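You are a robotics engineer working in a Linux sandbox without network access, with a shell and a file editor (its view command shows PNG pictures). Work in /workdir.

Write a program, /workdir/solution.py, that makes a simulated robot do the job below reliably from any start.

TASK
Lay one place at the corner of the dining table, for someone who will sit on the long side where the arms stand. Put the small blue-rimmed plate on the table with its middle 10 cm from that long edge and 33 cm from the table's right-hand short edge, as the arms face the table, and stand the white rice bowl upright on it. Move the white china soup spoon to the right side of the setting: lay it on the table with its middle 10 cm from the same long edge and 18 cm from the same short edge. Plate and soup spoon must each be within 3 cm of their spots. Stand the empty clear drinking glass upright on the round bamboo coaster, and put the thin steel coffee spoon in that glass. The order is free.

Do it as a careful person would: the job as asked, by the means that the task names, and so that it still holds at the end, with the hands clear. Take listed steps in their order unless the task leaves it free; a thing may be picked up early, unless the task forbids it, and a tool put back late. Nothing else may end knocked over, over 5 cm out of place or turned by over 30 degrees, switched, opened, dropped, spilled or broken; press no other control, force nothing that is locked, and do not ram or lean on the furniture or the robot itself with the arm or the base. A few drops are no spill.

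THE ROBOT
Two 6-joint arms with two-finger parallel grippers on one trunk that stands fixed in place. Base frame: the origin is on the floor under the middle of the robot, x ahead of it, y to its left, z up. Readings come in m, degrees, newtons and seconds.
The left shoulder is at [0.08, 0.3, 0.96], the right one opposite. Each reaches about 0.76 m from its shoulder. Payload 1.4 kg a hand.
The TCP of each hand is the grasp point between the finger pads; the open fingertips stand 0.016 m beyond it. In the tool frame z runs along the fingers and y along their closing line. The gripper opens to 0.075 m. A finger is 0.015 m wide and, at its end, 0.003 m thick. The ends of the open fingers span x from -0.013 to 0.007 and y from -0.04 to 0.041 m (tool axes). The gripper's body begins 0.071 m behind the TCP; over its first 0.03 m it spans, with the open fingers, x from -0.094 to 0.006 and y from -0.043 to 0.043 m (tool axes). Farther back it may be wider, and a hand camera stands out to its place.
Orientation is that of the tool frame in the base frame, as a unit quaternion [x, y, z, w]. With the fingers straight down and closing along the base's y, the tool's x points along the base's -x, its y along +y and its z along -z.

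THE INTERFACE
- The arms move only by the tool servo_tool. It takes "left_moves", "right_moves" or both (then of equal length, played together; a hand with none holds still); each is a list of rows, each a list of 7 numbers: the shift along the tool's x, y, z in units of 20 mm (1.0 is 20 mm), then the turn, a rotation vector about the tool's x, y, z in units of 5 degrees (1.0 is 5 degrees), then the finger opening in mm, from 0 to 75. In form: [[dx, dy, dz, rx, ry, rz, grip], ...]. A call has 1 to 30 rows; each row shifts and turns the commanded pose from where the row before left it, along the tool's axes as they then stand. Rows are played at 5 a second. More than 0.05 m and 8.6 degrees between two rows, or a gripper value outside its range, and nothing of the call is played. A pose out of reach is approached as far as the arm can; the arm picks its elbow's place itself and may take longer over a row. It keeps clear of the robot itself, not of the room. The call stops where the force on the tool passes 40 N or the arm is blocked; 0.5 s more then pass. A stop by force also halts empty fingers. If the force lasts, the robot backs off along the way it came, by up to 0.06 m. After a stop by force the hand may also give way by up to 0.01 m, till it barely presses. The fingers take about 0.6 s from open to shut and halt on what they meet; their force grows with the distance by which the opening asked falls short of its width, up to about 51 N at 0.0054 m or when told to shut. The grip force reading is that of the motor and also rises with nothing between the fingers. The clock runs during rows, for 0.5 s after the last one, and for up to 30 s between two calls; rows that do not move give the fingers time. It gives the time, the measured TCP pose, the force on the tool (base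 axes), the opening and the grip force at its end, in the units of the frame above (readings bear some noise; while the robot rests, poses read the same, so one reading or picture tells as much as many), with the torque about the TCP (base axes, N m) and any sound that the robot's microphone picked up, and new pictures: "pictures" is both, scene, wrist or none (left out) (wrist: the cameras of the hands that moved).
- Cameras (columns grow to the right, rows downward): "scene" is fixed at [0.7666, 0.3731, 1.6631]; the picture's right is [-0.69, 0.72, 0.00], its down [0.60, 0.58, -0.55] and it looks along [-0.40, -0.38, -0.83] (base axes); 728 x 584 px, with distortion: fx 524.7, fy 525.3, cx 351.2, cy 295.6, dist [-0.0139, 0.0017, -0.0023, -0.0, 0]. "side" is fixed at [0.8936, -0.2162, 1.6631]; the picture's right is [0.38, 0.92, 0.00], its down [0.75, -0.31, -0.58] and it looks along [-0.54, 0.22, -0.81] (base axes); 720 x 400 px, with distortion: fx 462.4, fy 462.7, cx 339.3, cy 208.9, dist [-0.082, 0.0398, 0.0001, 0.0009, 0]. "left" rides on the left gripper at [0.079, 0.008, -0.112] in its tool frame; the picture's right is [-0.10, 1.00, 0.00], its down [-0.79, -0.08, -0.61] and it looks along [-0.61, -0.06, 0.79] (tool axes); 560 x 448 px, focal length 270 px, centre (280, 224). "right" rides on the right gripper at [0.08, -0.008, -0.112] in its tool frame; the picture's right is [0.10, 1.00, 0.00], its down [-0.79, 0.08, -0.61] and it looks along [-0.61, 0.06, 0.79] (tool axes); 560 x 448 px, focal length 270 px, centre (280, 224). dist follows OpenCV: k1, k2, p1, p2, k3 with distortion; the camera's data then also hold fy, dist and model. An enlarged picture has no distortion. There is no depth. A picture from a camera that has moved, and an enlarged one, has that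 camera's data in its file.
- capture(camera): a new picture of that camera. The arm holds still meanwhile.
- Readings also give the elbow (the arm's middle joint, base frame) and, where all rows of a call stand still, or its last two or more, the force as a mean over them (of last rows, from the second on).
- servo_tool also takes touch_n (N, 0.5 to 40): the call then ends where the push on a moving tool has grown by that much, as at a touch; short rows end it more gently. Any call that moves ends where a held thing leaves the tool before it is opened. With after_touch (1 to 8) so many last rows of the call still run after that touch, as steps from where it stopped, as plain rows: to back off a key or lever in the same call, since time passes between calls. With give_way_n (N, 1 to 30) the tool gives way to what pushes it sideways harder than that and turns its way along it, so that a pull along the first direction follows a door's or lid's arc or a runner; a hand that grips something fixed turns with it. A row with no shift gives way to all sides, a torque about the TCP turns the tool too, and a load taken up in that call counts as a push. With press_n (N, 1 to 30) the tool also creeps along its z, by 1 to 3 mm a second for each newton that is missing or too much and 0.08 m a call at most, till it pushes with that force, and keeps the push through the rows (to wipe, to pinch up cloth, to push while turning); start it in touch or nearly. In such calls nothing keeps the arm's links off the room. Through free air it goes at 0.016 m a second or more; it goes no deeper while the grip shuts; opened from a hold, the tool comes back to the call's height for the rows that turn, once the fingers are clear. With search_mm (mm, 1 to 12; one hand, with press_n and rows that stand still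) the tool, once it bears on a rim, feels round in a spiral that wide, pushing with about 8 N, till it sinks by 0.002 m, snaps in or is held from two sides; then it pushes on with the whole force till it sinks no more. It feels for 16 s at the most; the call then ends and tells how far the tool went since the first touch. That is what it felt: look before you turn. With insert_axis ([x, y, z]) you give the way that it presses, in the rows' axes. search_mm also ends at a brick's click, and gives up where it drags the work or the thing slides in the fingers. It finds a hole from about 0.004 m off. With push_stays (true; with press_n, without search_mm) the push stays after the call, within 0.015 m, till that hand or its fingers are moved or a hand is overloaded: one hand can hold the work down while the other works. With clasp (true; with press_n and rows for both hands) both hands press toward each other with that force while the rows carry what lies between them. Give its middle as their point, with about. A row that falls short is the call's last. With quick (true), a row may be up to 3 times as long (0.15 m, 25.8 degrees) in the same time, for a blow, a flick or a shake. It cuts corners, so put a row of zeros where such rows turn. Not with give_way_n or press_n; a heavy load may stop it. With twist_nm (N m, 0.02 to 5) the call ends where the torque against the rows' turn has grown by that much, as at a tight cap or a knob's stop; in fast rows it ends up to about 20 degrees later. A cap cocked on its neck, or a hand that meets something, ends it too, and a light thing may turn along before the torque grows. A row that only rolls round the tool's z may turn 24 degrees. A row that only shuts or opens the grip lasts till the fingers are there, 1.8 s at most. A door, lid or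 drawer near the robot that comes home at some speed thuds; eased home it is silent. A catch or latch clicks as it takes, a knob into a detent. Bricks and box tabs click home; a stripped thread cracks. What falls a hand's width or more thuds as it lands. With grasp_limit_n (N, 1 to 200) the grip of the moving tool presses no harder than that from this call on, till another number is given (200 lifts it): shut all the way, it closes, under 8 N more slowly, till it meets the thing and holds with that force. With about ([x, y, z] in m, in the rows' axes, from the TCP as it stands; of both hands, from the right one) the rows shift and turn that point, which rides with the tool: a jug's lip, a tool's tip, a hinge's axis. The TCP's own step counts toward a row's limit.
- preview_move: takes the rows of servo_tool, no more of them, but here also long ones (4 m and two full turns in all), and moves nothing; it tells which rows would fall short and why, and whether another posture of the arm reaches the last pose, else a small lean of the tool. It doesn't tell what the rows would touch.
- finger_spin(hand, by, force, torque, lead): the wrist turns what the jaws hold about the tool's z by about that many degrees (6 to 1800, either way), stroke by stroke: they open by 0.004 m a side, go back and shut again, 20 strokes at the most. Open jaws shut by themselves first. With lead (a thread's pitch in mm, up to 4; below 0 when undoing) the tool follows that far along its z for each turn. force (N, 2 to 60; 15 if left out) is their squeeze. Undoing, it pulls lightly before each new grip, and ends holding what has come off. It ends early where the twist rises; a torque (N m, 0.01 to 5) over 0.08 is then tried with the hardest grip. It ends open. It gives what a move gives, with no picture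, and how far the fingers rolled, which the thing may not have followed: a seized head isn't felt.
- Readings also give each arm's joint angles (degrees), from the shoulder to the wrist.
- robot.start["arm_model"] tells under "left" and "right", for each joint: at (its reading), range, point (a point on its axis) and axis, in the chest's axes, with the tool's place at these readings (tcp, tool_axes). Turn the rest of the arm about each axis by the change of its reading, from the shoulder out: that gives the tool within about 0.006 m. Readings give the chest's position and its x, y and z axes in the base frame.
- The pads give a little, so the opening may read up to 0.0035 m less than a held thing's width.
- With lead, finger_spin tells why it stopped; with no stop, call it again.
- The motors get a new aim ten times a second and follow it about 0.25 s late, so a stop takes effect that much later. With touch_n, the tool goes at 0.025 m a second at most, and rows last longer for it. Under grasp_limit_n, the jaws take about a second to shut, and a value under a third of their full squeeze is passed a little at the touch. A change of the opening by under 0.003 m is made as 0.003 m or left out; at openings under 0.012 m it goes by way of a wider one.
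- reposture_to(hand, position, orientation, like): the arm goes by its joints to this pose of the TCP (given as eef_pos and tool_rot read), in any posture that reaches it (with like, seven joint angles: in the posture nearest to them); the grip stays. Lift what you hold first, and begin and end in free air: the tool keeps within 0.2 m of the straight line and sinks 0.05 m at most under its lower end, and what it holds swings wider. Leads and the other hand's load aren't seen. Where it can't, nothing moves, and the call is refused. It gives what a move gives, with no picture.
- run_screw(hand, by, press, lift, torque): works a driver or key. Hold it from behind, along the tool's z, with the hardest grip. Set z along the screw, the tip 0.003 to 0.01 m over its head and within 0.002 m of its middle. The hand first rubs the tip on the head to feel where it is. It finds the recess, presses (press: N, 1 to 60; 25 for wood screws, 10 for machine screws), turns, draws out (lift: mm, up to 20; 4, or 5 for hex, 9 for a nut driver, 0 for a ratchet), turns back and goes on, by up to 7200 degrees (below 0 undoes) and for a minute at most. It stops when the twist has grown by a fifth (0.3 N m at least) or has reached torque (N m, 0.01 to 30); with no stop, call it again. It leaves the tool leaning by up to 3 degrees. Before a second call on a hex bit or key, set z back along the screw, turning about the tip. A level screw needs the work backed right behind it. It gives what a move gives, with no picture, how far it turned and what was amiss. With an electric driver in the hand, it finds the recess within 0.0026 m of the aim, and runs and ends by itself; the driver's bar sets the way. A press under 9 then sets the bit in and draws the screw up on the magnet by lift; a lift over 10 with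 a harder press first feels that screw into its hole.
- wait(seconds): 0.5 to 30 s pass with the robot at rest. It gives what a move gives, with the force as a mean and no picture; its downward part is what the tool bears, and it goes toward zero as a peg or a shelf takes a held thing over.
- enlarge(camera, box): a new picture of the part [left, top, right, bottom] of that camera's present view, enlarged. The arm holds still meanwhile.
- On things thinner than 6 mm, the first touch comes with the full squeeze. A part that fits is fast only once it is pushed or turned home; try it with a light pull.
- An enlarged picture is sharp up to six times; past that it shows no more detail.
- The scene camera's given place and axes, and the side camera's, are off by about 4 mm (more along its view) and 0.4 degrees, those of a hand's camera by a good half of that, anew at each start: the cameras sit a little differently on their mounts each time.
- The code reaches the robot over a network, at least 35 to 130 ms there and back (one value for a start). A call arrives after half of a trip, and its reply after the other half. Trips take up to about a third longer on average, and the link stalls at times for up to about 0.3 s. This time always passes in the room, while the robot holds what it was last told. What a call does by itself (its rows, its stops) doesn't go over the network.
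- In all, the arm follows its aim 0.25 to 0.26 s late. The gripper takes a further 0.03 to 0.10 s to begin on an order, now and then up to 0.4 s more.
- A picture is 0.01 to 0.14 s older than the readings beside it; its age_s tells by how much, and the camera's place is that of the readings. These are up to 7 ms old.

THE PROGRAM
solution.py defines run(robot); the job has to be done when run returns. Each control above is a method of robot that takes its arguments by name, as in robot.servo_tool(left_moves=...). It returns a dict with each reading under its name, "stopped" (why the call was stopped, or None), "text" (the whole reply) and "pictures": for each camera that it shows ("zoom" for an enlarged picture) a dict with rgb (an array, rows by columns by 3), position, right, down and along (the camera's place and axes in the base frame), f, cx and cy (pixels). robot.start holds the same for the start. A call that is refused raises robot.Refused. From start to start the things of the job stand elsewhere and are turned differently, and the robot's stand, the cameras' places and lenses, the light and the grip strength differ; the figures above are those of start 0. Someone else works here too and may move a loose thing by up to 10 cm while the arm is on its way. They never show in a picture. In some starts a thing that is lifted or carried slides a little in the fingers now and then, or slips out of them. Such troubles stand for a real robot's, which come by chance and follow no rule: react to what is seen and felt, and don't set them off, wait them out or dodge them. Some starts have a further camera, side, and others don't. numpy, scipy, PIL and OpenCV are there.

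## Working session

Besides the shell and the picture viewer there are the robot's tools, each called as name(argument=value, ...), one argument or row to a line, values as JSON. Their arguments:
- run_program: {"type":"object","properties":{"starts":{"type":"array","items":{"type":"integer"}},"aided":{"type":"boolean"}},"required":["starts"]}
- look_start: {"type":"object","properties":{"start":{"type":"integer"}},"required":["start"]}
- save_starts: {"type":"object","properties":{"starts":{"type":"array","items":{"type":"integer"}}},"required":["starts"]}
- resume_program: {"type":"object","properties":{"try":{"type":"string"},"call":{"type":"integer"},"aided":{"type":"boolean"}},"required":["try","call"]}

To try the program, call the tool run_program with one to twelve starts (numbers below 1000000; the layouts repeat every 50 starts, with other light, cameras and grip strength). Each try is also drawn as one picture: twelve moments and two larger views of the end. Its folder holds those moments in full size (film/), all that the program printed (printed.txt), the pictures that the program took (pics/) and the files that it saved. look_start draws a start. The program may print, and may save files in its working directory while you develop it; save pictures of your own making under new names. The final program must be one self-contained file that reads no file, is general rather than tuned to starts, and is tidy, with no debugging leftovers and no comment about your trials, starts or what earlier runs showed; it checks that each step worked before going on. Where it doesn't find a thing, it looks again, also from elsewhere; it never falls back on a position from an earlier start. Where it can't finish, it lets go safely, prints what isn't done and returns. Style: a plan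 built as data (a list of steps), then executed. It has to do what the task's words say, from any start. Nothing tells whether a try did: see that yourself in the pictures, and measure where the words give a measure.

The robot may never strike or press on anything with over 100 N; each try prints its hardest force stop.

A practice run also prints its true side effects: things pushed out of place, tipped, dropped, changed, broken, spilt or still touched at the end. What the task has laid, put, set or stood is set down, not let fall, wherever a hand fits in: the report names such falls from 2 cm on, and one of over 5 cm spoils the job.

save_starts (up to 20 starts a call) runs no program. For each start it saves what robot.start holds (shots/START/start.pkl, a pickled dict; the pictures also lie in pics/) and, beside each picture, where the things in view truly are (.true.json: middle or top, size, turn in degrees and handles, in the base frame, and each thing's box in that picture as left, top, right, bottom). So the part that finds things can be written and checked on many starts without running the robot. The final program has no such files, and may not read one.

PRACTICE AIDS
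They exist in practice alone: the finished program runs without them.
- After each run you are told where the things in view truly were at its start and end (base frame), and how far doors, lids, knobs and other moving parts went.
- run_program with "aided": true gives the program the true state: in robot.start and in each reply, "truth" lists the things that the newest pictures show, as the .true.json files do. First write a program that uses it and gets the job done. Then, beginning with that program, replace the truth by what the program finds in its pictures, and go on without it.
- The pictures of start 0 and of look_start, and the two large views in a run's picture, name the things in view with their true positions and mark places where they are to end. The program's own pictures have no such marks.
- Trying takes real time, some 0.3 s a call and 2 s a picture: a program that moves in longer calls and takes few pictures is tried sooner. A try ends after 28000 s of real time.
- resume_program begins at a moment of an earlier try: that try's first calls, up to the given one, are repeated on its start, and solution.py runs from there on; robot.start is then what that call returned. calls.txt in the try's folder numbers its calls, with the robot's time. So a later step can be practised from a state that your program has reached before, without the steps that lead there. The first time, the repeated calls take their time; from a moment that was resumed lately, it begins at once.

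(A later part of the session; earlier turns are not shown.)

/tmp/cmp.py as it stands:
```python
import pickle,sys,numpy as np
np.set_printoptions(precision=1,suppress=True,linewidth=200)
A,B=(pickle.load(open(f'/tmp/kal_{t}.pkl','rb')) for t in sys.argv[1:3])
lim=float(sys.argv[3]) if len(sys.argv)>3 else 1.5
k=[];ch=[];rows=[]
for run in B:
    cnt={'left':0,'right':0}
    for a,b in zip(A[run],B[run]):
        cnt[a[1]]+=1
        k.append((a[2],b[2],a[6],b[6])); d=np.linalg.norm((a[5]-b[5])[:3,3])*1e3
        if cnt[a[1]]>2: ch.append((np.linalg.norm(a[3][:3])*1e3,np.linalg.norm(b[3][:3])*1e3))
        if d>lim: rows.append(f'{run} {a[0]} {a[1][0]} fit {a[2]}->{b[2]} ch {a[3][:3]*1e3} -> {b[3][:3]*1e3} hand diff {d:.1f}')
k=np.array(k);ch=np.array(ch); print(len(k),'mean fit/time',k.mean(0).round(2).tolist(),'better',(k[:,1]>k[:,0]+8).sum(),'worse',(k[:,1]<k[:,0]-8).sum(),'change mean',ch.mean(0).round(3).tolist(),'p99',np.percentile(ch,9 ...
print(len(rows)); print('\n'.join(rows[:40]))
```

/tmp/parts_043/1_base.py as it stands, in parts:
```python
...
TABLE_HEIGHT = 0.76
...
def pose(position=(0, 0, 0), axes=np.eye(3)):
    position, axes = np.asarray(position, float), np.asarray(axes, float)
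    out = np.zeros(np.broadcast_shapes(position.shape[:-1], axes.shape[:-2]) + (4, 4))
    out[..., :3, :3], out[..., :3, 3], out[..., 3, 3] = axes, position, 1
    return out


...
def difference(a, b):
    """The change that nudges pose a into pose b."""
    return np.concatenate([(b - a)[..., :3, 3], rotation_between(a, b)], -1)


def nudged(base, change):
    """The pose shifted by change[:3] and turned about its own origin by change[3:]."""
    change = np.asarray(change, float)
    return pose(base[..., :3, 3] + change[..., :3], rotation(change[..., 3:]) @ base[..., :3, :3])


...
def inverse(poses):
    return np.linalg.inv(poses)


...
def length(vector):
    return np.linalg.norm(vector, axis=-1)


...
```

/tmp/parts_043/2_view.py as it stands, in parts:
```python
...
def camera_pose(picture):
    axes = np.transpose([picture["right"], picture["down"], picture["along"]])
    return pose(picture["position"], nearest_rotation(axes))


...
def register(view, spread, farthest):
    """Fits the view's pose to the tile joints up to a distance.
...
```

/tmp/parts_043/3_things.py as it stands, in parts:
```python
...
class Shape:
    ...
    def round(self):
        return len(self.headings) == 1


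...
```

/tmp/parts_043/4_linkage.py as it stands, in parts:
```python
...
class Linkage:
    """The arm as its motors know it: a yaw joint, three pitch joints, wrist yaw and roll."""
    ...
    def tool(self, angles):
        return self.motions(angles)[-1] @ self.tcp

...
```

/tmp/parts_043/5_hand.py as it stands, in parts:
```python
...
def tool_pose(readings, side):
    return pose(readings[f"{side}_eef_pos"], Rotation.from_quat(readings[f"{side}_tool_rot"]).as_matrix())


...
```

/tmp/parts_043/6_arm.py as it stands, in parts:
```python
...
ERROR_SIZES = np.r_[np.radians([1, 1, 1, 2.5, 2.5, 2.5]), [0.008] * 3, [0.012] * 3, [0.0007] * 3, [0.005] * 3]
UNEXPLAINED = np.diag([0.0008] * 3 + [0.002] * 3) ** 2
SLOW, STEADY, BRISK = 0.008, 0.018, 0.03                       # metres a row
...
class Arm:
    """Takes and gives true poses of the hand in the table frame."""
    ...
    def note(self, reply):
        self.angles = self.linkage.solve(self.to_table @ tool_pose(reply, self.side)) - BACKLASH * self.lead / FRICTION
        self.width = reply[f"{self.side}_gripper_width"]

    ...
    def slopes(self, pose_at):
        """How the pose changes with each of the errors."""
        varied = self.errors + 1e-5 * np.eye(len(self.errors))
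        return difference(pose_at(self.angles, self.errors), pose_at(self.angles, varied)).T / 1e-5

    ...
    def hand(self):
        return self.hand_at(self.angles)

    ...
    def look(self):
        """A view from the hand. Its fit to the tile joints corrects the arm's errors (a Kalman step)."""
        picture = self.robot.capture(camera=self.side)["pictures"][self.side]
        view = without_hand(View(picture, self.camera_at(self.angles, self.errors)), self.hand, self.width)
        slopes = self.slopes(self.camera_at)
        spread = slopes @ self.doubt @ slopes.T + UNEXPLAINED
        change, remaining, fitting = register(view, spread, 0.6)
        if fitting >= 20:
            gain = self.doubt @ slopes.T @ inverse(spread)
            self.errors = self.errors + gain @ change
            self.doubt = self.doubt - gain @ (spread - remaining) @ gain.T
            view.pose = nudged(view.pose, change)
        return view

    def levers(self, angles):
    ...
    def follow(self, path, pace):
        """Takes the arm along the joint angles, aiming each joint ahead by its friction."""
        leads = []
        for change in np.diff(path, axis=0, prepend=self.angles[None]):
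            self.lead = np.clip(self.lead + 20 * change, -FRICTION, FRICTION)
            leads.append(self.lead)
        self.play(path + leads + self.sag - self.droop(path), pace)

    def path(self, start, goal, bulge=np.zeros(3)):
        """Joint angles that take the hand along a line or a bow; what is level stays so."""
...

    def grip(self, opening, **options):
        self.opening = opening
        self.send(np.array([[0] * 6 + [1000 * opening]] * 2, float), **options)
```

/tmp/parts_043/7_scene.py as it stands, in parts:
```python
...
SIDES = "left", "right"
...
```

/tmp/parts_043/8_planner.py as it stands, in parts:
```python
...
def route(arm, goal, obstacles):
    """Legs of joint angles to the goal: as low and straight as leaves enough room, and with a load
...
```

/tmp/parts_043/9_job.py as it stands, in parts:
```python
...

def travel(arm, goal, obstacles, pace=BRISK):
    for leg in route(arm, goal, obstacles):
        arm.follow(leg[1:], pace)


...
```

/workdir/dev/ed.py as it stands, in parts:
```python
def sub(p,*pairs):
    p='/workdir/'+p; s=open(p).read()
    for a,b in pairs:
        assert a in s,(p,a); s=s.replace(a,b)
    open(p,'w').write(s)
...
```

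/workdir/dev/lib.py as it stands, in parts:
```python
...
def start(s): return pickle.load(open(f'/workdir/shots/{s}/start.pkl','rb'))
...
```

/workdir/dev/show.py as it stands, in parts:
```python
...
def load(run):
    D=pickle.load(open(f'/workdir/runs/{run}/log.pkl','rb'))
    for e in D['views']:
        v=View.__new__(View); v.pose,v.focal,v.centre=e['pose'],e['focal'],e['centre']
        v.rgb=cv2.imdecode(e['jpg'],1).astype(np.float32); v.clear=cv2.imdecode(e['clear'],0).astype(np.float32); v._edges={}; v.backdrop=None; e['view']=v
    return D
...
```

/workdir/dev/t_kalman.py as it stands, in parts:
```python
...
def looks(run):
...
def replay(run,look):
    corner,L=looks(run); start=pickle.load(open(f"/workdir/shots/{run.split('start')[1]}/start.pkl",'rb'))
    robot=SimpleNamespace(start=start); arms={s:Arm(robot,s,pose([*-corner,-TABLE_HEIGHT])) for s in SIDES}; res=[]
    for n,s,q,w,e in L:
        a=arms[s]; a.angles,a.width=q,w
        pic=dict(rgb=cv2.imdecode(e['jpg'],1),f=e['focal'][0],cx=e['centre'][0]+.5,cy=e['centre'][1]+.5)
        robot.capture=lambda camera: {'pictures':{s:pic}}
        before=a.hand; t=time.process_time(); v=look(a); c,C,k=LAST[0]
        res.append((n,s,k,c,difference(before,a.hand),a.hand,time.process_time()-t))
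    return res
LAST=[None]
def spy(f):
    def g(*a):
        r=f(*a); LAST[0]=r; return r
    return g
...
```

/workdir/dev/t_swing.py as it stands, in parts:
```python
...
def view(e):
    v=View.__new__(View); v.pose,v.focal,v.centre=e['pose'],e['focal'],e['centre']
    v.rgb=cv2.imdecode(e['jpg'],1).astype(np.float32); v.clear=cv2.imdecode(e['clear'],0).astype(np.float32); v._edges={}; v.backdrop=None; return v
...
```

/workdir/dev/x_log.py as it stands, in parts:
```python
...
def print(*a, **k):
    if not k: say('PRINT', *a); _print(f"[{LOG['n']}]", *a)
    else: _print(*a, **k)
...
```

```bash
cd /workdir && python - <<'E'
import sys; sys.path.insert(0,'dev')
from ed import sub
sub('parts/6_arm.py',('''        """A view from the hand. Its fit to the tile joints corrects the arm's errors (a Kalman step)."""
''','''        """A view from the hand. Its fit to the tile joints corrects the arm's errors (a Kalman step).
        These are doubted anew if the joints then fit clearly better."""
'''),('''        slopes = self.slopes(self.camera_at)
        spread = slopes @ self.doubt @ slopes.T + UNEXPLAINED
        change, remaining, fitting = register(view, spread, 0.6)
        if fitting >= 20:
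            gain = self.doubt @ slopes.T @ inverse(spread)
            self.errors = self.errors + gain @ change
            self.doubt = self.doubt - gain @ (spread - remaining) @ gain.T
            view.pose = nudged(view.pose, change)
        return view
''','''        slopes, best, to_beat = self.slopes(self.camera_at), None, 19
        for doubt in (self.doubt, self.doubt + np.diag(0.4 * ERROR_SIZES) ** 2):
            spread = slopes @ doubt @ slopes.T + UNEXPLAINED
            change, remaining, fitting = register(view, spread, 0.6)
            if fitting > to_beat:
                gain = doubt @ slopes.T @ inverse(spread)
                best = nudged(view.pose, change), self.errors + gain @ change, doubt - gain @ (spread - remaining) @ gain.T
            to_beat = max(1.1 * fitting + 5, 40)
        if best:
            view.pose, self.errors, self.doubt = best
        return view
'''))
sub('dev/t_kalman.py',('''        r=f(*a); LAST[0]=r; return r''','''        r=f(*a); CALLS.append(r)
        if len(CALLS)==2:
            LAST[0]=CALLS[1] if CALLS[1][2]>max(1.1*CALLS[0][2]+5,40) else CALLS[0]
            if LAST[0] is CALLS[1]: WIDE.append((CALLS[0][2],CALLS[1][2],CALLS[0][0][:3]*1e3,CALLS[1][0][:3]*1e3))
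            CALLS.clear()
        return r'''),('LAST=[None]','LAST=[None]; CALLS=[]; WIDE=[]'),("        res.append((n,s,k","        while WIDE: print('WIDE',run,n,s[0],*WIDE.pop())\n        res.append((n,s,k"))
E
python dev/build.py; python dev/t_kalman.py x 043_start1047 | sed -n '10,26p'; R=($(cat /tmp/kalruns)); (python dev/t_kalman.py v1a ${R[@]:0:34} > /tmp/v1a.txt &  python dev/t_kalman.py v1b ${R[@]:34} > /tmp/v1b.txt; wait); cat /tmp/v1a.txt /tmp/v1b.txt | head -40; python - <<'E'
import pickle
pickle.dump({**pickle.load(open('/tmp/kal_v1a.pkl','rb')),**pickle.load(open('/tmp/kal_v1b.pkl','rb'))},open('/tmp/kal_v1.pkl','wb'))
E
python /tmp/cmp.py base v1 2.5
```

```text
043_start1047 34 r 102 [-0.5  0.  -0.8] [-0.1  0.2  0.1] 0.18s
043_start1047 38 r 105 [-0.2  0.2 -0.5] [-0.1  0.2 -0.1] 0.15s
043_start1047 42 r 98 [ 0.2 -0.6 -0.6] [-0.2  0.1 -0.1] 0.10s
043_start1047 57 l 118 [-8.1  6.2 -5.7] [ 1.9  2.2 -0.3] 0.19s
043_start1047 61 l 138 [ 4.5 -2.9  7. ] [-1.4 -2.4  0. ] 0.20s
043_start1047 72 l 264 [ 4.2 -2.4 -1.7] [-0.7 -0.2 -0.2] 0.17s
043_start1047 74 l 137 [ 0.9  0.  -0.9] [-0.   0.1  0.5] 0.09s
043_start1047 77 r 151 [-0.5 -0.1  0.7] [ 0.1 -0.1  0.1] 0.09s
043_start1047 79 r 164 [ 0.2 -0.4 -0.4] [-0.1 -0.   0. ] 0.10s
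043_start1047 85 l 149 [0.6 0.  1.4] [-0.1 -0.2 -0. ] 0.17s
043_start1047 89 l 145 [-0.3  0.5 -0.1] [ 0.   0.  -0.1] 0.18s
043_start1047 100 l 263 [-0.2 -1.8 -0.7] [-0.1  0.1  0.1] 0.15s
043_start1047 102 l 144 [ 0.2  0.1 -0.7] [0.1 0.1 0.2] 0.10s
043_start1047 105 r 156 [-0.2 -0.   0.4] [ 0.  -0.1  0.1] 0.09s
043_start1047 107 r 164 [-0.5 -0.1 -1. ] [-0.1  0.1  0.1] 0.10s
043_start1047 113 l 159 [0.1 0.5 0.4] [-0.1 -0.1 -0.1] 0.18s
043_start1047 117 l 150 [-0.5 -0.4  0.2] [ 0.1  0.1 -0.1] 0.18s
WIDE 015_start27 35 r 72 115 [-0.1 -0.2 -0. ] [-9.   6.1  1.5]
WIDE 015_start27 59 r 68 100 [-1.7  1.3 -2.7] [ 2.  -5.3 -4.2]
WIDE 015_start28 127 l 40 50 [1.4 0.6 0.4] [ -9.4  -6.9 -17.1]
WIDE 015_start28 136 l 7 41 [ 0.   0.2 -1.5] [16.8 -3.2 15.3]
WIDE 015_start29 66 l 43 56 [-7.9  7.3 -3.4] [-5.2  4.  -5.4]
WIDE 015_start29 73 l 25 47 [ 4.3 -0.4  1.4] [ 1.  -3.2  5. ]
WIDE 015_start31 125 r 33 86 [5.6 4.  4.2] [3.9 2.6 6.5]
WIDE 015_start31 129 r 21 77 [-7.5  0.5 -2.9] [-5.3 -4.  -6.3]
WIDE 019_start29 59 l 30 55 [-7.4  1.9 -1.5] [-4.6  5.5 -4.1]
WIDE 019_start29 63 l 32 52 [ 5.7 -5.1  3.1] [ 2.6 -2.9  5.5]
WIDE 020_start39 28 r 86 111 [-2.2 -0.4  0.7] [-7.1  3.8  1.7]
WIDE 020_start39 35 r 128 148 [ 0.8 -0.4 -1.6] [ 2.8 -3.6 -1.5]
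WIDE 034_start3005 25 r 48 61 [-0.7  1.5 -0.6] [ 6.1 -2.7  7.4]
WIDE 034_start3005 31 r 37 61 [ 0.4  1.3 -2.4] [ 6.4  3.3 10.7]
WIDE 034_start3005 35 r 31 60 [ 4.5  7.6 -5.4] [-10.2  17.  -17.9]
WIDE 034_start3005 39 r 46 64 [ 0.2 -0.7  0.3] [-3.7 -8.6 -0.8]
WIDE 034_start3005 43 r 82 96 [-2.8  2.1  6.3] [ 12.2   6.8 -13.2]
WIDE 034_start3005 47 r 33 82 [-2.4 -4.9  1.3] [ 2.1 -8.9 -1.9]
WIDE 034_start3005 62 r 46 56 [-9.4 -4.2  2.4] [-1.8 -8.9  1.2]
WIDE 034_start3006 137 l 42 54 [ 0.4 -0.8 -0.3] [-4.3 -0.5 -1.1]
WIDE 035_start3007 29 l 46 59 [-0.4 -0.1 -0.4] [ 7.   1.2 -1.4]
WIDE 035_start3012 29 l 58 71 [-1.4  0.2 -0.1] [-2.8  1.3  1.8]
WIDE 035_start3012 127 l 46 58 [ 0.3  0.2 -0.5] [-4.1 -0.1 -2.4]
WIDE 035_start3015 131 l 35 55 [ 0.1 -1.8 -0.2] [-2.7  0.8  0.4]
WIDE 035_start3019 113 l 41 51 [ 1.6 -0.4 -1.1] [ 3.6 -0.5 -1.8]
WIDE 036_start3025 185 l 32 43 [ 1.5 -0.6 -0.7] [ 4.1 -1.  -1.4]
WIDE 036_start3027 20 r 117 137 [-2.   2.6 -0.5] [-3.9  3.9  0.2]
WIDE 036_start3027 197 l 28 48 [-0.5 -0.1 -1. ] [-15.5   9.5 -13. ]
WIDE 036_start3031 197 r 82 145 [5.5 3.3 4.1] [2.9 2.3 5.3]
WIDE 036_start3031 201 r 35 82 [ -5.8  -1.2 -10. ] [-5.3 -3.3 -5.5]
WIDE 043_start1047 57 l 99 118 [ -6.6   3.5 -13.6] [-8.1  6.2 -5.7]
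WIDE 043_start1047 61 l 9 138 [-0.4  1.   0.9] [ 4.5 -2.9  7. ]
WIDE 043_start3029 52 l 1 61 [ 0.1  0.  -0.1] [-4.4  5.3 -6. ]
WIDE 043_start3029 59 l 13 55 [-0.4 -8.7  2. ] [ 3.7 -4.3  6.9]
WIDE 043_start3029 156 l 35 47 [0.4 0.1 1. ] [-11.5  -4.2  -9.9]
2804 mean fit/time [109.93, 110.29, 0.05, 0.1] better 34 worse 10 change mean [1.017, 1.132] p99 [4.16, 7.83] low fits [84 85]
66
015_start27 35 r fit 72->115 ch [-0.1 -0.2 -0. ] -> [-9.   6.1  1.5] hand diff 8.5
015_start27 50 r fit 108->125 ch [-0.7  0.4  0.7] -> [ 1.6  1.6 -0.5] hand diff 6.6
015_start27 54 r fit 97->119 ch [-0.2  0.7  1.2] -> [1.4 0.  0.4] hand diff 5.7
015_start27 59 r fit 103->100 ch [-0.3  0.1 -0.8] -> [ 2.  -5.3 -4.2] hand diff 2.7
015_start28 127 l fit 40->50 ch [1.4 0.6 0.4] -> [ -9.4  -6.9 -17.1] hand diff 33.9
015_start28 131 l fit 39->28 ch [0.7 0.4 0.4] -> [-0.6  8.5  0.1] hand diff 34.4
015_start28 136 l fit 41->41 ch [ 1.1 -0.4 -0.8] -> [16.8 -3.2 15.3] hand diff 3.2
015_start29 66 l fit 43->56 ch [-7.9  7.3 -3.4] -> [-5.2  4.  -5.4] hand diff 7.2
015_start29 73 l fit 45->47 ch [ 1.2 -3.5  1.8] -> [ 1.  -3.2  5. ] hand diff 3.1
015_start29 79 l fit 0->0 ch [0. 0. 0.] -> [0. 0. 0.] hand diff 4.0
015_start29 93 l fit 288->290 ch [ 0.1 -1.2  0. ] -> [ 2.9 -1.2  0.6] hand diff 2.7
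015_start31 125 r fit 33->86 ch [5.6 4.  4.2] -> [3.9 2.6 6.5] hand diff 7.3
015_start31 129 r fit 75->77 ch [-3.1 -1.8 -2.4] -> [-5.3 -4.  -6.3] hand diff 3.1
019_start29 59 l fit 30->55 ch [-7.4  1.9 -1.5] -> [-4.6  5.5 -4.1] hand diff 8.4
020_start39 28 r fit 86->111 ch [-2.2 -0.4  0.7] -> [-7.1  3.8  1.7] hand diff 5.4
020_start39 31 r fit 103->92 ch [-0.  -0.2 -0.9] -> [ 2.5 -0.2 -1.9] hand diff 3.2
034_start3005 25 r fit 48->61 ch [-0.7  1.5 -0.6] -> [ 6.1 -2.7  7.4] hand diff 15.9
034_start3005 31 r fit 55->61 ch [-0.3  1.2 -0.9] -> [ 6.4  3.3 10.7] hand diff 30.9
034_start3005 35 r fit 63->60 ch [ 2.   0.  -0.5] -> [-10.2  17.  -17.9] hand diff 6.2
034_start3005 39 r fit 87->64 ch [-0.5 -1.8  0.7] -> [-3.7 -8.6 -0.8] hand diff 11.1
034_start3005 43 r fit 107->96 ch [-0.6 -0.8 -0.8] -> [ 12.2   6.8 -13.2] hand diff 21.5
034_start3005 47 r fit 89->82 ch [-0.8  0.1 -1.5] -> [ 2.1 -8.9 -1.9] hand diff 20.7
034_start3005 62 r fit 61->56 ch [ 0.7 -0.2  0.2] -> [-1.8 -8.9  1.2] hand diff 18.7
034_start3005 66 r fit 57->53 ch [-0.5  0.4 -0.2] -> [ 0.2 -0.5  0.6] hand diff 18.2
034_start3005 72 r fit 56->52 ch [ 0.2 -0.2  0.1] -> [ 0.4 -0.5  0.6] hand diff 17.7
034_start3005 76 r fit 100->98 ch [-1.4 -0.3  0.6] -> [-8.4  0.6  7.1] hand diff 9.0
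034_start3006 137 l fit 42->54 ch [ 0.4 -0.8 -0.3] -> [-4.3 -0.5 -1.1] hand diff 3.6
034_start3006 141 l fit 43->44 ch [ 0.5 -0.5 -0.2] -> [0.4 0.1 0.3] hand diff 3.6
034_start3006 147 l fit 57->62 ch [ 0.6 -0.2 -0.9] -> [0.6 0.2 0.1] hand diff 3.8
034_start3006 151 l fit 27->27 ch [ 1.  -0.2 -1. ] -> [-0.5  0.2 -1.5] hand diff 4.8
034_start3006 155 l fit 33->28 ch [ 0.2 -0.   0.2] -> [ 0.9  1.  -0.9] hand diff 4.0
035_start3007 29 l fit 46->59 ch [-0.4 -0.1 -0.4] -> [ 7.   1.2 -1.4] hand diff 4.3
035_start3007 32 l fit 95->86 ch [-0.9 -0.8 -0.1] -> [-2.6 -2.4 -1.2] hand diff 5.5
035_start3012 29 l fit 58->71 ch [-1.4  0.2 -0.1] -> [-2.8  1.3  1.8] hand diff 2.7
035_start3012 127 l fit 45->58 ch [ 0.4  0.8 -0.7] -> [-4.1 -0.1 -2.4] hand diff 2.6
035_start3012 142 l fit 33->21 ch [ 0.3 -0.2 -0.2] -> [-1.8  0.9  1.6] hand diff 4.0
035_start3015 131 l fit 35->55 ch [ 0.1 -1.8 -0.2] -> [-2.7  0.8  0.4] hand diff 4.3
035_start3015 134 l fit 14->18 ch [-0.7 -0.3 -0.9] -> [-1.4 -0.  -0. ] hand diff 4.2
035_start3019 118 l fit 51->57 ch [ 0.5 -0.1 -0.5] -> [ 0.5  0.4 -1. ] hand diff 2.8
035_start3019 124 l fit 37->35 ch [ 0.4  0.8 -0.3] -> [0.2 0.1 0.3] hand diff 2.6
```

```bash
cd /workdir && cp /tmp/parts_043/6_arm.py parts/6_arm.py && python dev/build.py && python -c "
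import json;print(json.load(open('runs/043_start1047/pics/008_left.json')))"; cat > /tmp/age.py <<'E'
import sys,json; sys.path.insert(0,'/workdir/dev')
from t_kalman import *
base=pickle.load(open('/tmp/kal_base.pkl','rb'))
rows=[]
for run in base:
    corner,L=looks(run); start=pickle.load(open(f"/workdir/shots/{run.split('start')[1]}/start.pkl",'rb'))
    T=pose([*-corner,-TABLE_HEIGHT]); 
    D=pickle.load(open(f'/workdir/runs/{run}/log.pkl','rb'))
    chest=T@pose(start["chest position"], np.transpose(start["chest axes"]))
    link={s:Linkage(start['arm_model'][s],chest) for s in SIDES}
    mount={s:inverse(tool_pose(start,s))@camera_pose(start['pictures'][s]) for s in SIDES}
    files=[f for f in sorted(glob.glob(f'/workdir/runs/{run}/pics/*.json'),key=lambda f:int(os.path.basename(f).split('_')[0])) if f.endswith(('left.json','right.json')) and '/000_' not in f]
    if len(files)!=len(L): print(run,'count',len(files),len(L)); continue
    cnt=Counter()
    for f,(n,s,q,w,e),r in zip(files,L,base[run]):
        J=json.load(open(f)); cnt[s]+=1
        d=difference(link[s].tool(q)@mount[s],T@camera_pose(J))
        S=[x for x in D['sends'] if x['side']==s and x['n']<n][-1]
        if cnt[s]>2: rows.append((run,n,s,J.get('age_s'),d,r[3],r[2],S['who'],np.degrees(q),np.degrees(S['lead'])))
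pickle.dump(rows,open('/tmp/age.pkl','wb'))
m=np.array([length(r[4][:3])*1e3 for r in rows]); print(len(rows),np.percentile(m,[50,90,99,100]))
for r in rows:
    if length(r[4][:3])>.003 or (length(r[5][:3])>.006 and r[6]>=20): print(*r[:2],r[2][0],'age',r[3],'moved',r[4][:3]*1e3,np.degrees(r[4][3:]),'ch',r[5][:3]*1e3,r[6],r[7][:16],r[8].round())
E
python /tmp/age.py | cut -c1-220 | tail -50
```

```text
{'position': [0.3297, 0.3013, 1.0262], 'right': [0.2676, 0.963, 0.0323], 'down': [0.508, -0.1694, 0.8445], 'along': [0.8187, -0.2096, -0.5345], 'f': 269.6, 'cx': 280.0, 'cy': 224.0, 'age_s': 0.043}
035_start3015 119 l age 0.095 moved [-0.1 -0.  -0.6] [ 0.  -0.1 -0.2] ch [ 4.4 -1.  -4. ] 21 travel<take<take [ 16.  41. 139. -59.  89. -90.]
035_start3016 150 r age 0.027 moved [ 0.3 -3.   0.5] [-0.1 -0.  -0.2] ch [-0.5  0.8 -0.2] 119 put<run<run [ 17.  24. 112.  23.  91. -89.]
035_start3017 206 r age 0.043 moved [ 0.6 -3.4 -0.7] [ 0.1 -0.1 -0.1] ch [-0.1  1.7  0.1] 121 go<take<take [ 18.  43.  83.  31.  87. -95.]
035_start3017 211 r age 0.032 moved [ 0.9 -3.2  0.1] [ 0.  -0.2  0. ] ch [-0.3  1.5 -0.8] 96 go<take<take [ 18.  46.  79.  32.  88. -95.]
035_start3017 214 r age 0.049 moved [ 0.5 -3.2 -0.1] [-0.  -0.2 -0.1] ch [-0.2  1.2 -1. ] 97 put<run<run [ 18.  44.  78.  34.  88. -95.]
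035_start3018 72 r age 0.102 moved [-1.5 -3.4 -0.3] [-0.1 -0.1 -0. ] ch [ 0.   0.2 -0.4] 123 go<take<take [ 35.  42.  87.  50.  90. -86.]
035_start3018 77 r age 0.121 moved [-1.2 -3.2  0.5] [ 0.  -0.2 -0. ] ch [ 0.2  0.4 -0. ] 121 go<take<take [ 35.  43.  88.  49.  90. -86.]
035_start3018 165 r age 0.11 moved [-1.6 -2.8 -0.9] [-0.1  0.   0. ] ch [0.1 0.6 0. ] 117 go<take<take [ 11.  35.  98.  27.  90. -92.]
035_start3018 182 r age 0.106 moved [-1.3 -3.  -0.8] [ 0.1 -0.  -0. ] ch [-0.5  0.4  0.3] 91 put<run<run [ 37.  24. 112.  22.  90. -90.]
035_start3019 149 r age 0.031 moved [ 2.  -1.8  1.2] [-0.1  0.1 -0.1] ch [-0.4  0.2 -0.3] 91 put<run<run [  4.  27. 107.  26.  90.  92.]
035_start4026 60 r age 0.046 moved [ 2.8 -0.3 -1.1] [-0.1 -0.2 -0.1] ch [0. 0. 0.] 0 put<run<run [ 32.  19. 117. -43.  96.   2.]
035_start4026 85 r age 0.02 moved [ 2.5 -1.4 -1.2] [ 0.   0.2 -0.1] ch [-1.2  0.4 -0.6] 102 go<take<take [ 52.  62.  50.  44.  72. -33.]
035_start4026 144 r age 0.034 moved [ 2.4 -2.1  0.7] [-0.1  0.  -0.2] ch [-0.2  1.1 -0.5] 91 go<take<take [ 12.  26. 111.  19.  83. -99.]
036_start3020 197 r age 0.111 moved [1.1 2.9 0.1] [ 0.2 -0.2  0.2] ch [1.  1.8 0.9] 133 travel<take<take [ 12.  29. 101.  26.  90. -90.]
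036_start3020 207 r age 0.117 moved [0.8 2.8 1. ] [-0.  -0.3  0. ] ch [-0.3  0.8 -0.6] 124 go<take<take [ 11.  35.  98.  23.  90. -91.]
036_start3022 149 r age 0.041 moved [-2.9  1.8 -0.7] [ 0.2 -0.   0.4] ch [-0.8  1.2 -0.4] 69 go<settle<take [ 56.  67.  72. -23.  99. -83.]
036_start3023 203 r age 0.045 moved [-1.1  2.8  0.6] [-0.1  0.1  0.1] ch [-0.1  0.9  0.4] 139 travel<take<take [ 20.  21. 113.  23.  87. -98.]
036_start3023 207 r age 0.045 moved [-1.4  2.7  0.2] [-0.1  0.1  0. ] ch [-0.2  0.4  0.2] 133 go<take<take [ 20.  24. 114.  20.  87. -98.]
036_start3023 221 r age 0.022 moved [-1.7  2.5  0.4] [-0.2  0.  -0. ] ch [-0.5 -0.2 -0.4] 141 put<run<run [ 33.  20. 117.  20.  88. -94.]
036_start3023 225 r age 0.026 moved [-2.   2.4  0.5] [-0.2  0.  -0. ] ch [ 0.  -0.4  0.3] 79 put<run<run [ 47.  19. 118.  20.  90. -89.]
036_start3025 229 r age 0.115 moved [-2.3  2.  -0.4] [-0.1  0.   0.1] ch [-0.6  0.3  0.2] 85 put<run<run [ 43.  27. 107.  22.  90. -87.]
036_start3027 95 r age 0.028 moved [-2.1 -2.4  0.7] [ 0.2 -0.1 -0. ] ch [ 0.5 -0.   0.3] 72 go<take<take [ 30.  58.  59.  63.  88. -84.]
036_start3027 99 r age 0.025 moved [-1.7 -2.4 -0.8] [ 0.2  0.1 -0.1] ch [-0.7  1.1 -0.6] 115 put<run<run [ 26.  48.  69.  43.  87. -64.]
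036_start3029 82 l age 0.035 moved [31.3  6.   6.2] [-4.2 -2.9  2.3] ch [0. 0. 0.] 0 go<follow_slide< [ 34.  30. 131. -85. 107.  -7.]
036_start3029 162 r age 0.032 moved [-2.1  2.1  1.1] [0.  0.  0.2] ch [-1.1 -1.6  0.3] 105 travel<take<take [ 54.  64.  46.  33.  65. -27.]
036_start3029 246 r age 0.029 moved [-2.6  2.1  0.1] [-0.  -0.   0.1] ch [-0.3 -0.2 -0.1] 88 put<run<run [ 31.  30. 103.  26.  89. -84.]
036_start3029 250 r age 0.04 moved [-2.7  2.2  0.2] [-0.1  0.   0.1] ch [-0.2 -0.2  0.5] 115 put<run<run [ 42.  29. 104.  26.  89. -81.]
036_start3029 254 r age 0.028 moved [-2.5  1.9 -0.4] [-0.   0.1  0.2] ch [-0.3 -0.3  0.4] 116 put<run<run [ 42.  29. 105.  25.  89. -82.]
036_start3030 77 r age 0.032 moved [ 3. -1. -1.] [ 0.1 -0.1 -0.3] ch [0. 0. 0.] 0 put<run<run [ 54.  41.  91. -37. 147.  -2.]
036_start3030 81 r age 0.052 moved [ 2.9 -1.  -1.1] [ 0.1  0.  -0.2] ch [0. 0. 0.] 0 put<run<run [ 48.  41.  94. -52. 148.  -3.]
036_start3030 171 r age 0.039 moved [ 3.1 -1.1 -0. ] [ 0.3 -0.   0.2] ch [0.  1.4 0.1] 116 travel<take<take [ 19.  24. 109.  25.  86. -93.]
036_start3030 175 r age 0.042 moved [ 3.4 -2.5 -0.3] [0.2 0.  0. ] ch [-0.2  1.8 -0.1] 109 go<take<take [ 19.  28. 109.  22.  86. -93.]
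036_start3030 181 r age 0.036 moved [ 3.2 -2.5  0.5] [ 0.2 -0.  -0.1] ch [-0.4  1.3 -0.6] 88 go<take<take [ 19.  30. 106.  22.  86. -92.]
036_start3030 185 r age 0.028 moved [ 3.2 -2.5  0.3] [ 0.2 -0.1 -0.1] ch [-0.2  1.1 -0.3] 91 put<run<run [ 19.  29. 105.  25.  86. -92.]
036_start3030 197 r age 0.023 moved [ 2.9 -1.2 -0.6] [0.2 0.  0.1] ch [-0.3 -0.6 -0.1] 105 put<run<run [ 47.  22. 115.  20.  91. -78.]
036_start3031 197 r age 0.043 moved [-0.1 -0.4 -0.1] [ 0.2 -0.2 -0.1] ch [5.5 3.3 4.1] 82 travel<take<take [ 29.  65.  40.  59.  59. -55.]
036_start3032 222 r age 0.084 moved [ 1.7 -2.4  1.4] [ 0.1 -0.1  0. ] ch [-0.2  0.2 -0.3] 76 put<run<run [12. 40. 87. 33. 90. 90.]
043_start1047 57 l age 0.043 moved [-1.7  0.1 -0.7] [ 0.4  0.6 -0.1] ch [ -6.6   3.5 -13.6] 99 travel<take<take [32. 65. 39. 59. 98. 30.]
043_start1047 113 l age 0.039 moved [-0.4 -0.8  0.3] [-0.1 -0.2 -0.1] ch [ 2.2 -6.3  5.4] 43 travel<take<take [ 31.  61.  44.  58. 100.  39.]
043_start1047 117 l age 0.032 moved [ 0.3  0.9 -0.4] [0.1 0.1 0.1] ch [ 6.1 -3.3  7.7] 82 go<take<take [ 30.  62.  47.  54. 100.  39.]
043_start1047 123 l age 0.033 moved [0.5 0.5 0.6] [0.1 0.  0.1] ch [ 2.7 -2.4  4.9] 90 go<take<take [ 30.  62.  47.  54. 100.  39.]
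043_start1047 227 r age 0.045 moved [3.2 1.1 1.1] [-0.1  0.1  0.2] ch [ 0.4 -0.2 -0.6] 70 travel<take<take [ 46.  59.  89. -31.  88. -93.]
043_start1047 231 r age 0.039 moved [3.1 0.8 0.9] [-0.1  0.1  0.1] ch [ 0.2 -0.1 -0.5] 67 go<take<take [ 46.  63.  82. -29.  88. -93.]
043_start1047 237 r age 0.033 moved [ 4.3 -1.1  1.2] [-0.   0.2  0. ] ch [-0.9 -0.4 -1. ] 56 go<take<take [ 46.  67.  71. -23.  88. -93.]
043_start1047 241 r age 0.043 moved [ 4.  -0.7  1.4] [-0.1  0.2  0. ] ch [-1.   0.2 -1.1] 61 put<run<run [ 47.  55.  98. -38.  89. -93.]
043_start1047 245 r age 0.03 moved [ 3.4 -0.8  1.2] [-0.   0.1 -0. ] ch [-0.6  1.6 -0.2] 76 put<run<run [ 41.  42. 130. -56.  84. -95.]
043_start1047 249 r age 0.027 moved [ 3.9 -0.3  1.3] [-0.1  0.2  0.1] ch [0.1 1.  0.8] 51 put<run<run [  32.   40.  140.  -63.   76. -100.]
043_start1047 261 r age 0.029 moved [ 1.1  3.  -0.7] [ 0.  -0.   0.1] ch [ 0.7 -0.2  0.7] 92 travel<take<take [ 3. 40. 84. 35. 90. 84.]
043_start3029 107 r age 0.039 moved [-2.2  2.   1.4] [-0.1  0.1  0.2] ch [-0.6 -1.5  0.5] 106 travel<take<take [ 55.  64.  47.  33.  66. -26.]
043_start3029 199 r age 0.044 moved [-2.4  2.   0.4] [-0.1  0.   0.1] ch [-0.2  0.2  0.3] 113 put<run<run [ 42.  28. 105.  25.  89. -81.]
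```

```bash
cd /workdir && python - <<'E'
import pickle,numpy as np
np.set_printoptions(precision=1,suppress=True,linewidth=220)
rows=pickle.load(open('/tmp/age.pkl','rb'))
ev=[('015_start29',66),('015_start31',125),('019_start29',59),('036_start3031',197),('043_start3029',52),('043_start1047',57),('015_start31',31),('036_start3027',20)]
for run,n in ev:
    i=[k for k,r in enumerate(rows) if r[0]==run and r[1]==n][0]
    for r in rows[i:i+2]: print(*r[:2],r[2][0],r[3],'mv',r[4][:3]*1e3,np.degrees(r[4][3:]),'ch',r[5][:3]*1e3,np.degrees(r[5][3:]),r[6],r[7][:11],r[8].round(),np.sign(r[9]))
T=[r for r in rows if r[7].startswith('travel<take')]
print(len(T)); 
for name,S in (('travel<take',T),('others',[r for r in rows if not r[7].startswith('travel<take') and r[6]>=20])):
    print(name,len(S),np.percentile([np.linalg.norm(r[5][:3])*1e3 for r in S],[50,90,97,99]),np.percentile([np.degrees(np.linalg.norm(r[4][3:]))*10 for r in S],[50,90,97,99]))
E
```

```text
015_start29 66 l 0.029 mv [ 0.2 -0.5 -0.3] [ 0.2  0.  -0.1] ch [-7.9  7.3 -3.4] [ 0.3  0.4 -0.2] 43 travel<take [ 49.  65.  39.  65.  81. -39.] [ 1.  1. -1.  1. -1. -1.]
015_start29 73 l 0.022 mv [ 0.9  0.7 -0.5] [ 0.  -0.1  0.1] ch [ 1.2 -3.5  1.8] [-0.  -0.3 -0.1] 45 go<settle<t [ 49.  66.  38.  63.  81. -39.] [-1.  1. -1.  1. -1. -1.]
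015_start31 125 r 0.081 mv [ 1.   0.4 -1.1] [ 0.2 -0.1  0. ] ch [5.6 4.  4.2] [ 0.4 -0.2 -0.2] 33 travel<take [ 29.  66.  41.  59.  59. -55.] [ 1.  1. -1.  1. -1. -1.]
015_start31 129 r 0.086 mv [ 0.8  0.2 -1.1] [ 0.1  0.1 -0. ] ch [-3.1 -1.8 -2.4] [-0.1  0.2  0. ] 75 go<take<tak [ 29.  65.  46.  54.  59. -55.] [ 1.  1.  1. -1. -1.  1.]
019_start29 59 l 0.043 mv [-0.4 -0.2 -0.4] [ 0.2 -0.1 -0.1] ch [-7.4  1.9 -1.5] [ 0.   0.4 -0.3] 30 travel<take [ 49.  65.  39.  66.  81. -39.] [ 1.  1. -1.  1. -1. -1.]
019_start29 63 l 0.042 mv [ 0.2 -0.2 -0.7] [ 0.1 -0.1 -0.2] ch [2.5 1.1 1.3] [ 0.1 -0.3 -0. ] 49 go<take<tak [ 49.  66.  40.  63.  81. -39.] [ 1.  1.  1. -1.  1. -1.]
036_start3031 197 r 0.043 mv [-0.1 -0.4 -0.1] [ 0.2 -0.2 -0.1] ch [5.5 3.3 4.1] [ 0.5 -0.3 -0.3] 82 travel<take [ 29.  65.  40.  59.  59. -55.] [ 1.  1. -1.  1. -1. -1.]
036_start3031 201 r 0.022 mv [-0.9 -1.  -1.2] [0.1 0.1 0. ] ch [-2.9 -1.3 -1.4] [-0.1  0.1  0. ] 81 go<take<tak [ 29.  66.  46.  54.  59. -54.] [ 1.  1.  1. -1. -1.  1.]
043_start3029 52 l 0.027 mv [-1.  -0.2 -1.2] [ 0.6  0.5 -0.3] ch [ 0.1  0.  -0.1] [0. 0. 0.] 1 travel<take [ 49.  65.  38.  65.  81. -38.] [ 1.  1. -1.  1. -1. -1.]
043_start3029 59 l 0.021 mv [0.7 0.5 0.2] [-0.  0.  0.] ch [-0.4  1.5  0.5] [ 0.1 -0.1 -0.1] 53 go<settle<t [ 49.  64.  43.  61.  81. -39.] [-1.  1. -1.  1. -1. -1.]
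043_start1047 57 l 0.043 mv [-1.7  0.1 -0.7] [ 0.4  0.6 -0.1] ch [ -6.6   3.5 -13.6] [ 2.   0.9 -0. ] 99 travel<take [32. 65. 39. 59. 98. 30.] [ 1.  1. -1.  1. -1.  1.]
043_start1047 61 l 0.027 mv [-0.3 -0.7 -0. ] [ 0.1 -0.   0. ] ch [0.9 1.7 4.2] [ 0.6 -0.4  0.1] 27 go<take<tak [32. 66. 36. 58. 98. 31.] [ 1.  1. -1. -1.  1.  1.]
015_start31 31 r 0.081 mv [ 0.3  1.  -1. ] [0.1 0.  0. ] ch [-4.7 -2.2 -6.6] [-0.   0.3 -0.1] 100 travel<put< [28. 66. 53. 10. 87.  0.] [ 1.  1. -1.  1. -1. -1.]
015_start31 46 r 0.065 mv [-0.4  0.8 -0.1] [0.  0.1 0. ] ch [0.2 0.1 1.9] [0.2 0.  0.1] 87 travel<take [23. 45. 78. 57. 91. 23.] [ 1.  1. -1.  1. -1.  1.]
036_start3027 20 r 0.042 mv [0.2 0.3 0.2] [-0.1 -0.1  0.1] ch [-2.   2.6 -0.5] [ 0.2 -0.  -0.4] 117 travel<take [  5.  10. 141. -21.  92.   6.] [ 1.  1.  1. -1. -1. -1.]
036_start3027 24 r 0.052 mv [ 1.  -0.5  0.3] [-0.1 -0.2 -0.2] ch [-1.6  0.6  0.9] [-0.   0.  -0.2] 81 go<take<tak [  4.  17. 137. -24.  91.   5.] [-1.  1. -1. -1. -1. -1.]
394
travel<take 394 [1.3 3.3 4.9 7.8] [1.9 3.1 3.7 4.7]
others 2052 [0.8 1.6 2.2 3. ] [1.7 2.7 3.3 3.9]
```

```bash
cd /workdir && cat > solution.py <<'E'
import cv2, numpy as np
def run(robot):
    print(robot.start['t'], robot.start['left_eef_pos'], robot.start['left_joint angles'], robot.start['left_ft_force'])
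    first = None
    for i in range(6):
        r = robot.capture(camera='left'); p = r['pictures']['left']
        g = cv2.cvtColor(p['rgb'], cv2.COLOR_RGB2GRAY).astype(np.float32)[:170]
        first = g if first is None else first
        print(r.get('t'), p.get('age_s'), p['position'], np.round(cv2.phaseCorrelate(first, g)[0], 1), np.abs(g - first).mean().round(1))
        if i >= 2:
            r = robot.wait(seconds=0.5); print('  ', r['t'], r['left_eef_pos'], r['left_joint angles'], r['left_ft_force'])
E
```

```text
(no output)
```

resume_program(
  try="043_start1047",
  call=56,
  aided=true,
)

```text
start 1047: the program ran to its end; ended at 86 s after 10 calls; force stops 0; side effects: none; picture: runs/045_start1047/film.png
truly, at the start (base frame, m): small plate middle [0.62, 0.22, 0.771], turned 0.0 degrees; child rice bowl middle [0.637, -0.23, 0.788], turned 72.0 degrees; china spoon middle [0.506, 0.133, 0.769], turned 90.0 degrees; juice glass middle [0.473, -0.175, 0.803], turned 84.0 degrees; bamboo coaster middle [0.65, 0.03, 0.763], turned 0.0 degrees; coffee spoon middle [0.492, 0.023, 0.765], turned -177.0 degrees; mangosteen middle [0.76, -0.24, 0.782], turned 0.0 degrees; filled dough ball middle [0.765, 0.22, 0.78], turned 0.0 degrees; guava middle [0.76, -0.13, 0.793], turned 0.0 degrees; tea cup middle [0.735, 0.08, 0.783], turned 0.0 degrees; stone mortar middle [0.8, 0.38, 0.796], turned 0.0 degrees
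truly, at the end (base frame, m): small plate middle [0.62, 0.22, 0.771], turned 0.0 degrees; child rice bowl middle [0.637, -0.23, 0.788], turned 72.0 degrees; china spoon middle [0.506, 0.133, 0.769], turned 90.0 degrees; juice glass middle [0.641, 0.03, 0.809], turned 99.0 degrees; bamboo coaster middle [0.65, 0.03, 0.763], turned 0.0 degrees; coffee spoon middle [0.492, 0.023, 0.765], turned -177.0 degrees; tea cup middle [0.735, 0.01, 0.783], turned 80.0 degrees; tea cup middle [0.735, 0.08, 0.783], turned 0.0 degrees; tea cup middle [0.803, 0.01, 0.783], turned 120.0 degrees; guava middle [0.76, -0.13, 0.793], turned 0.0 degrees; tea cup middle [0.803, 0.08, 0.783], turned 40.0 degrees; filled dough ball middle [0.765, 0.22, 0.78], turned 0.0 degrees; mangosteen middle [0.76, -0.24, 0.782], turned 0.0 degrees; scale needle middle [0.891, -0.15, 0.872], turned to 0.2 degrees (shut 0.0, open 360.0)
truly, parts that move: scale pan slides from -2 (shut) to 22 (open) mm: 0 at the start, 0 to 0 on the way, 0 at the end; scale needle turns from 0 (shut) to 360 (open) degrees: 0.2 at the start, 0.2 to 0.2 on the way, 0.2 at the end
80.2 [0.5249, 0.0138, 0.8311] [31.6, 65.1, 0.0, 38.2, 59.6, 97.6, 29.7] [-11.3, 8.6, -1.9]
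None 0.043 [0.4128 0.0277 0.9101] [0. 0.] 0.0
None 0.047 [0.4125 0.0281 0.91  ] [ 3.  -7.4] 18.0
None 0.027 [0.4127 0.028  0.9102] [  8.7 -19.5] 29.1
   81.8 [0.5241, 0.0141, 0.831] [31.7, 65.1, 0.0, 38.2, 59.9, 97.6, 29.7] [-9.8, 7.1, -1.3]
None 0.047 [0.4135 0.0274 0.9116] [ 13.5 -26.8] 32.4
   83.2 [0.5245, 0.0138, 0.8317] [31.7, 65.1, 0.0, 38.0, 60.0, 97.6, 29.7] [-8.1, 5.4, -0.1]
None 0.02 [0.4138 0.0269 0.912 ] [ 13.4 -27.9] 33.1
   84.5 [0.5246, 0.0137, 0.8318] [31.7, 65.1, 0.0, 38.0, 60.0, 97.6, 29.7] [-8.0, 5.3, -1.3]
None 0.034 [0.4138 0.0268 0.912 ] [ 13.6 -28. ] 33.0
   85.8 [0.5246, 0.0137, 0.8319] [31.7, 65.1, 0.0, 38.0, 60.0, 97.6, 29.7] [-8.6, 5.5, -0.8]
```

```bash
cd /workdir && grep -n "travel(\|BRISK" parts/*.py | cut -c1-150 && python - <<'E'
import sys; sys.path.insert(0,'dev')
from ed import sub
sub('parts/9_job.py',('''def travel(arm, goal, obstacles, pace=BRISK):
    for leg in route(arm, goal, obstacles):
        arm.follow(leg[1:], pace)
''','''def travel(arm, goal, obstacles):
    for leg in route(arm, goal, obstacles):
        arm.follow(leg[1:], BRISK)
    arm.rest()
'''))
sub('parts/6_arm.py',('''    def grip(self, opening, **options):
''','''    def rest(self):
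        """Lets the soft joints come to rest after a fast move; the readings don't show when they have."""
        self.note(self.robot.wait(seconds=1))

    def grip(self, opening, **options):
'''))
E
python dev/build.py dev/x_log.py && python -m py_compile solution.py && diff -r /tmp/parts_043 parts
```

```text
parts/6_arm.py:11:SLOW, STEADY, BRISK = 0.008, 0.018, 0.03                       # metres a row
parts/9_job.py:14:def travel(arm, goal, obstacles, pace=BRISK):
parts/9_job.py:30:    travel(arm, goal, np.vstack([scene.obstacles(), ANYTHING]))
parts/9_job.py:36:        travel(arm, pose([x, y, 0.19], aimed(azimuth, tilt)), np.vstack([scene.obstacles(), ANYTHING]))
parts/9_job.py:79:    travel(arm, move.source @ shifted(grip, way_out), scene.obstacles())
diff -r /tmp/parts_043/6_arm.py parts/6_arm.py
178a179,182
>     def rest(self):
>         """Lets the soft joints come to rest after a fast move; the readings don't show when they have."""
>         self.note(self.robot.wait(seconds=1))
> 
diff -r /tmp/parts_043/9_job.py parts/9_job.py
14c14
< def travel(arm, goal, obstacles, pace=BRISK):
---
> def travel(arm, goal, obstacles):
16c16,17
<         arm.follow(leg[1:], pace)
---
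>         arm.follow(leg[1:], BRISK)
>     arm.rest()
```

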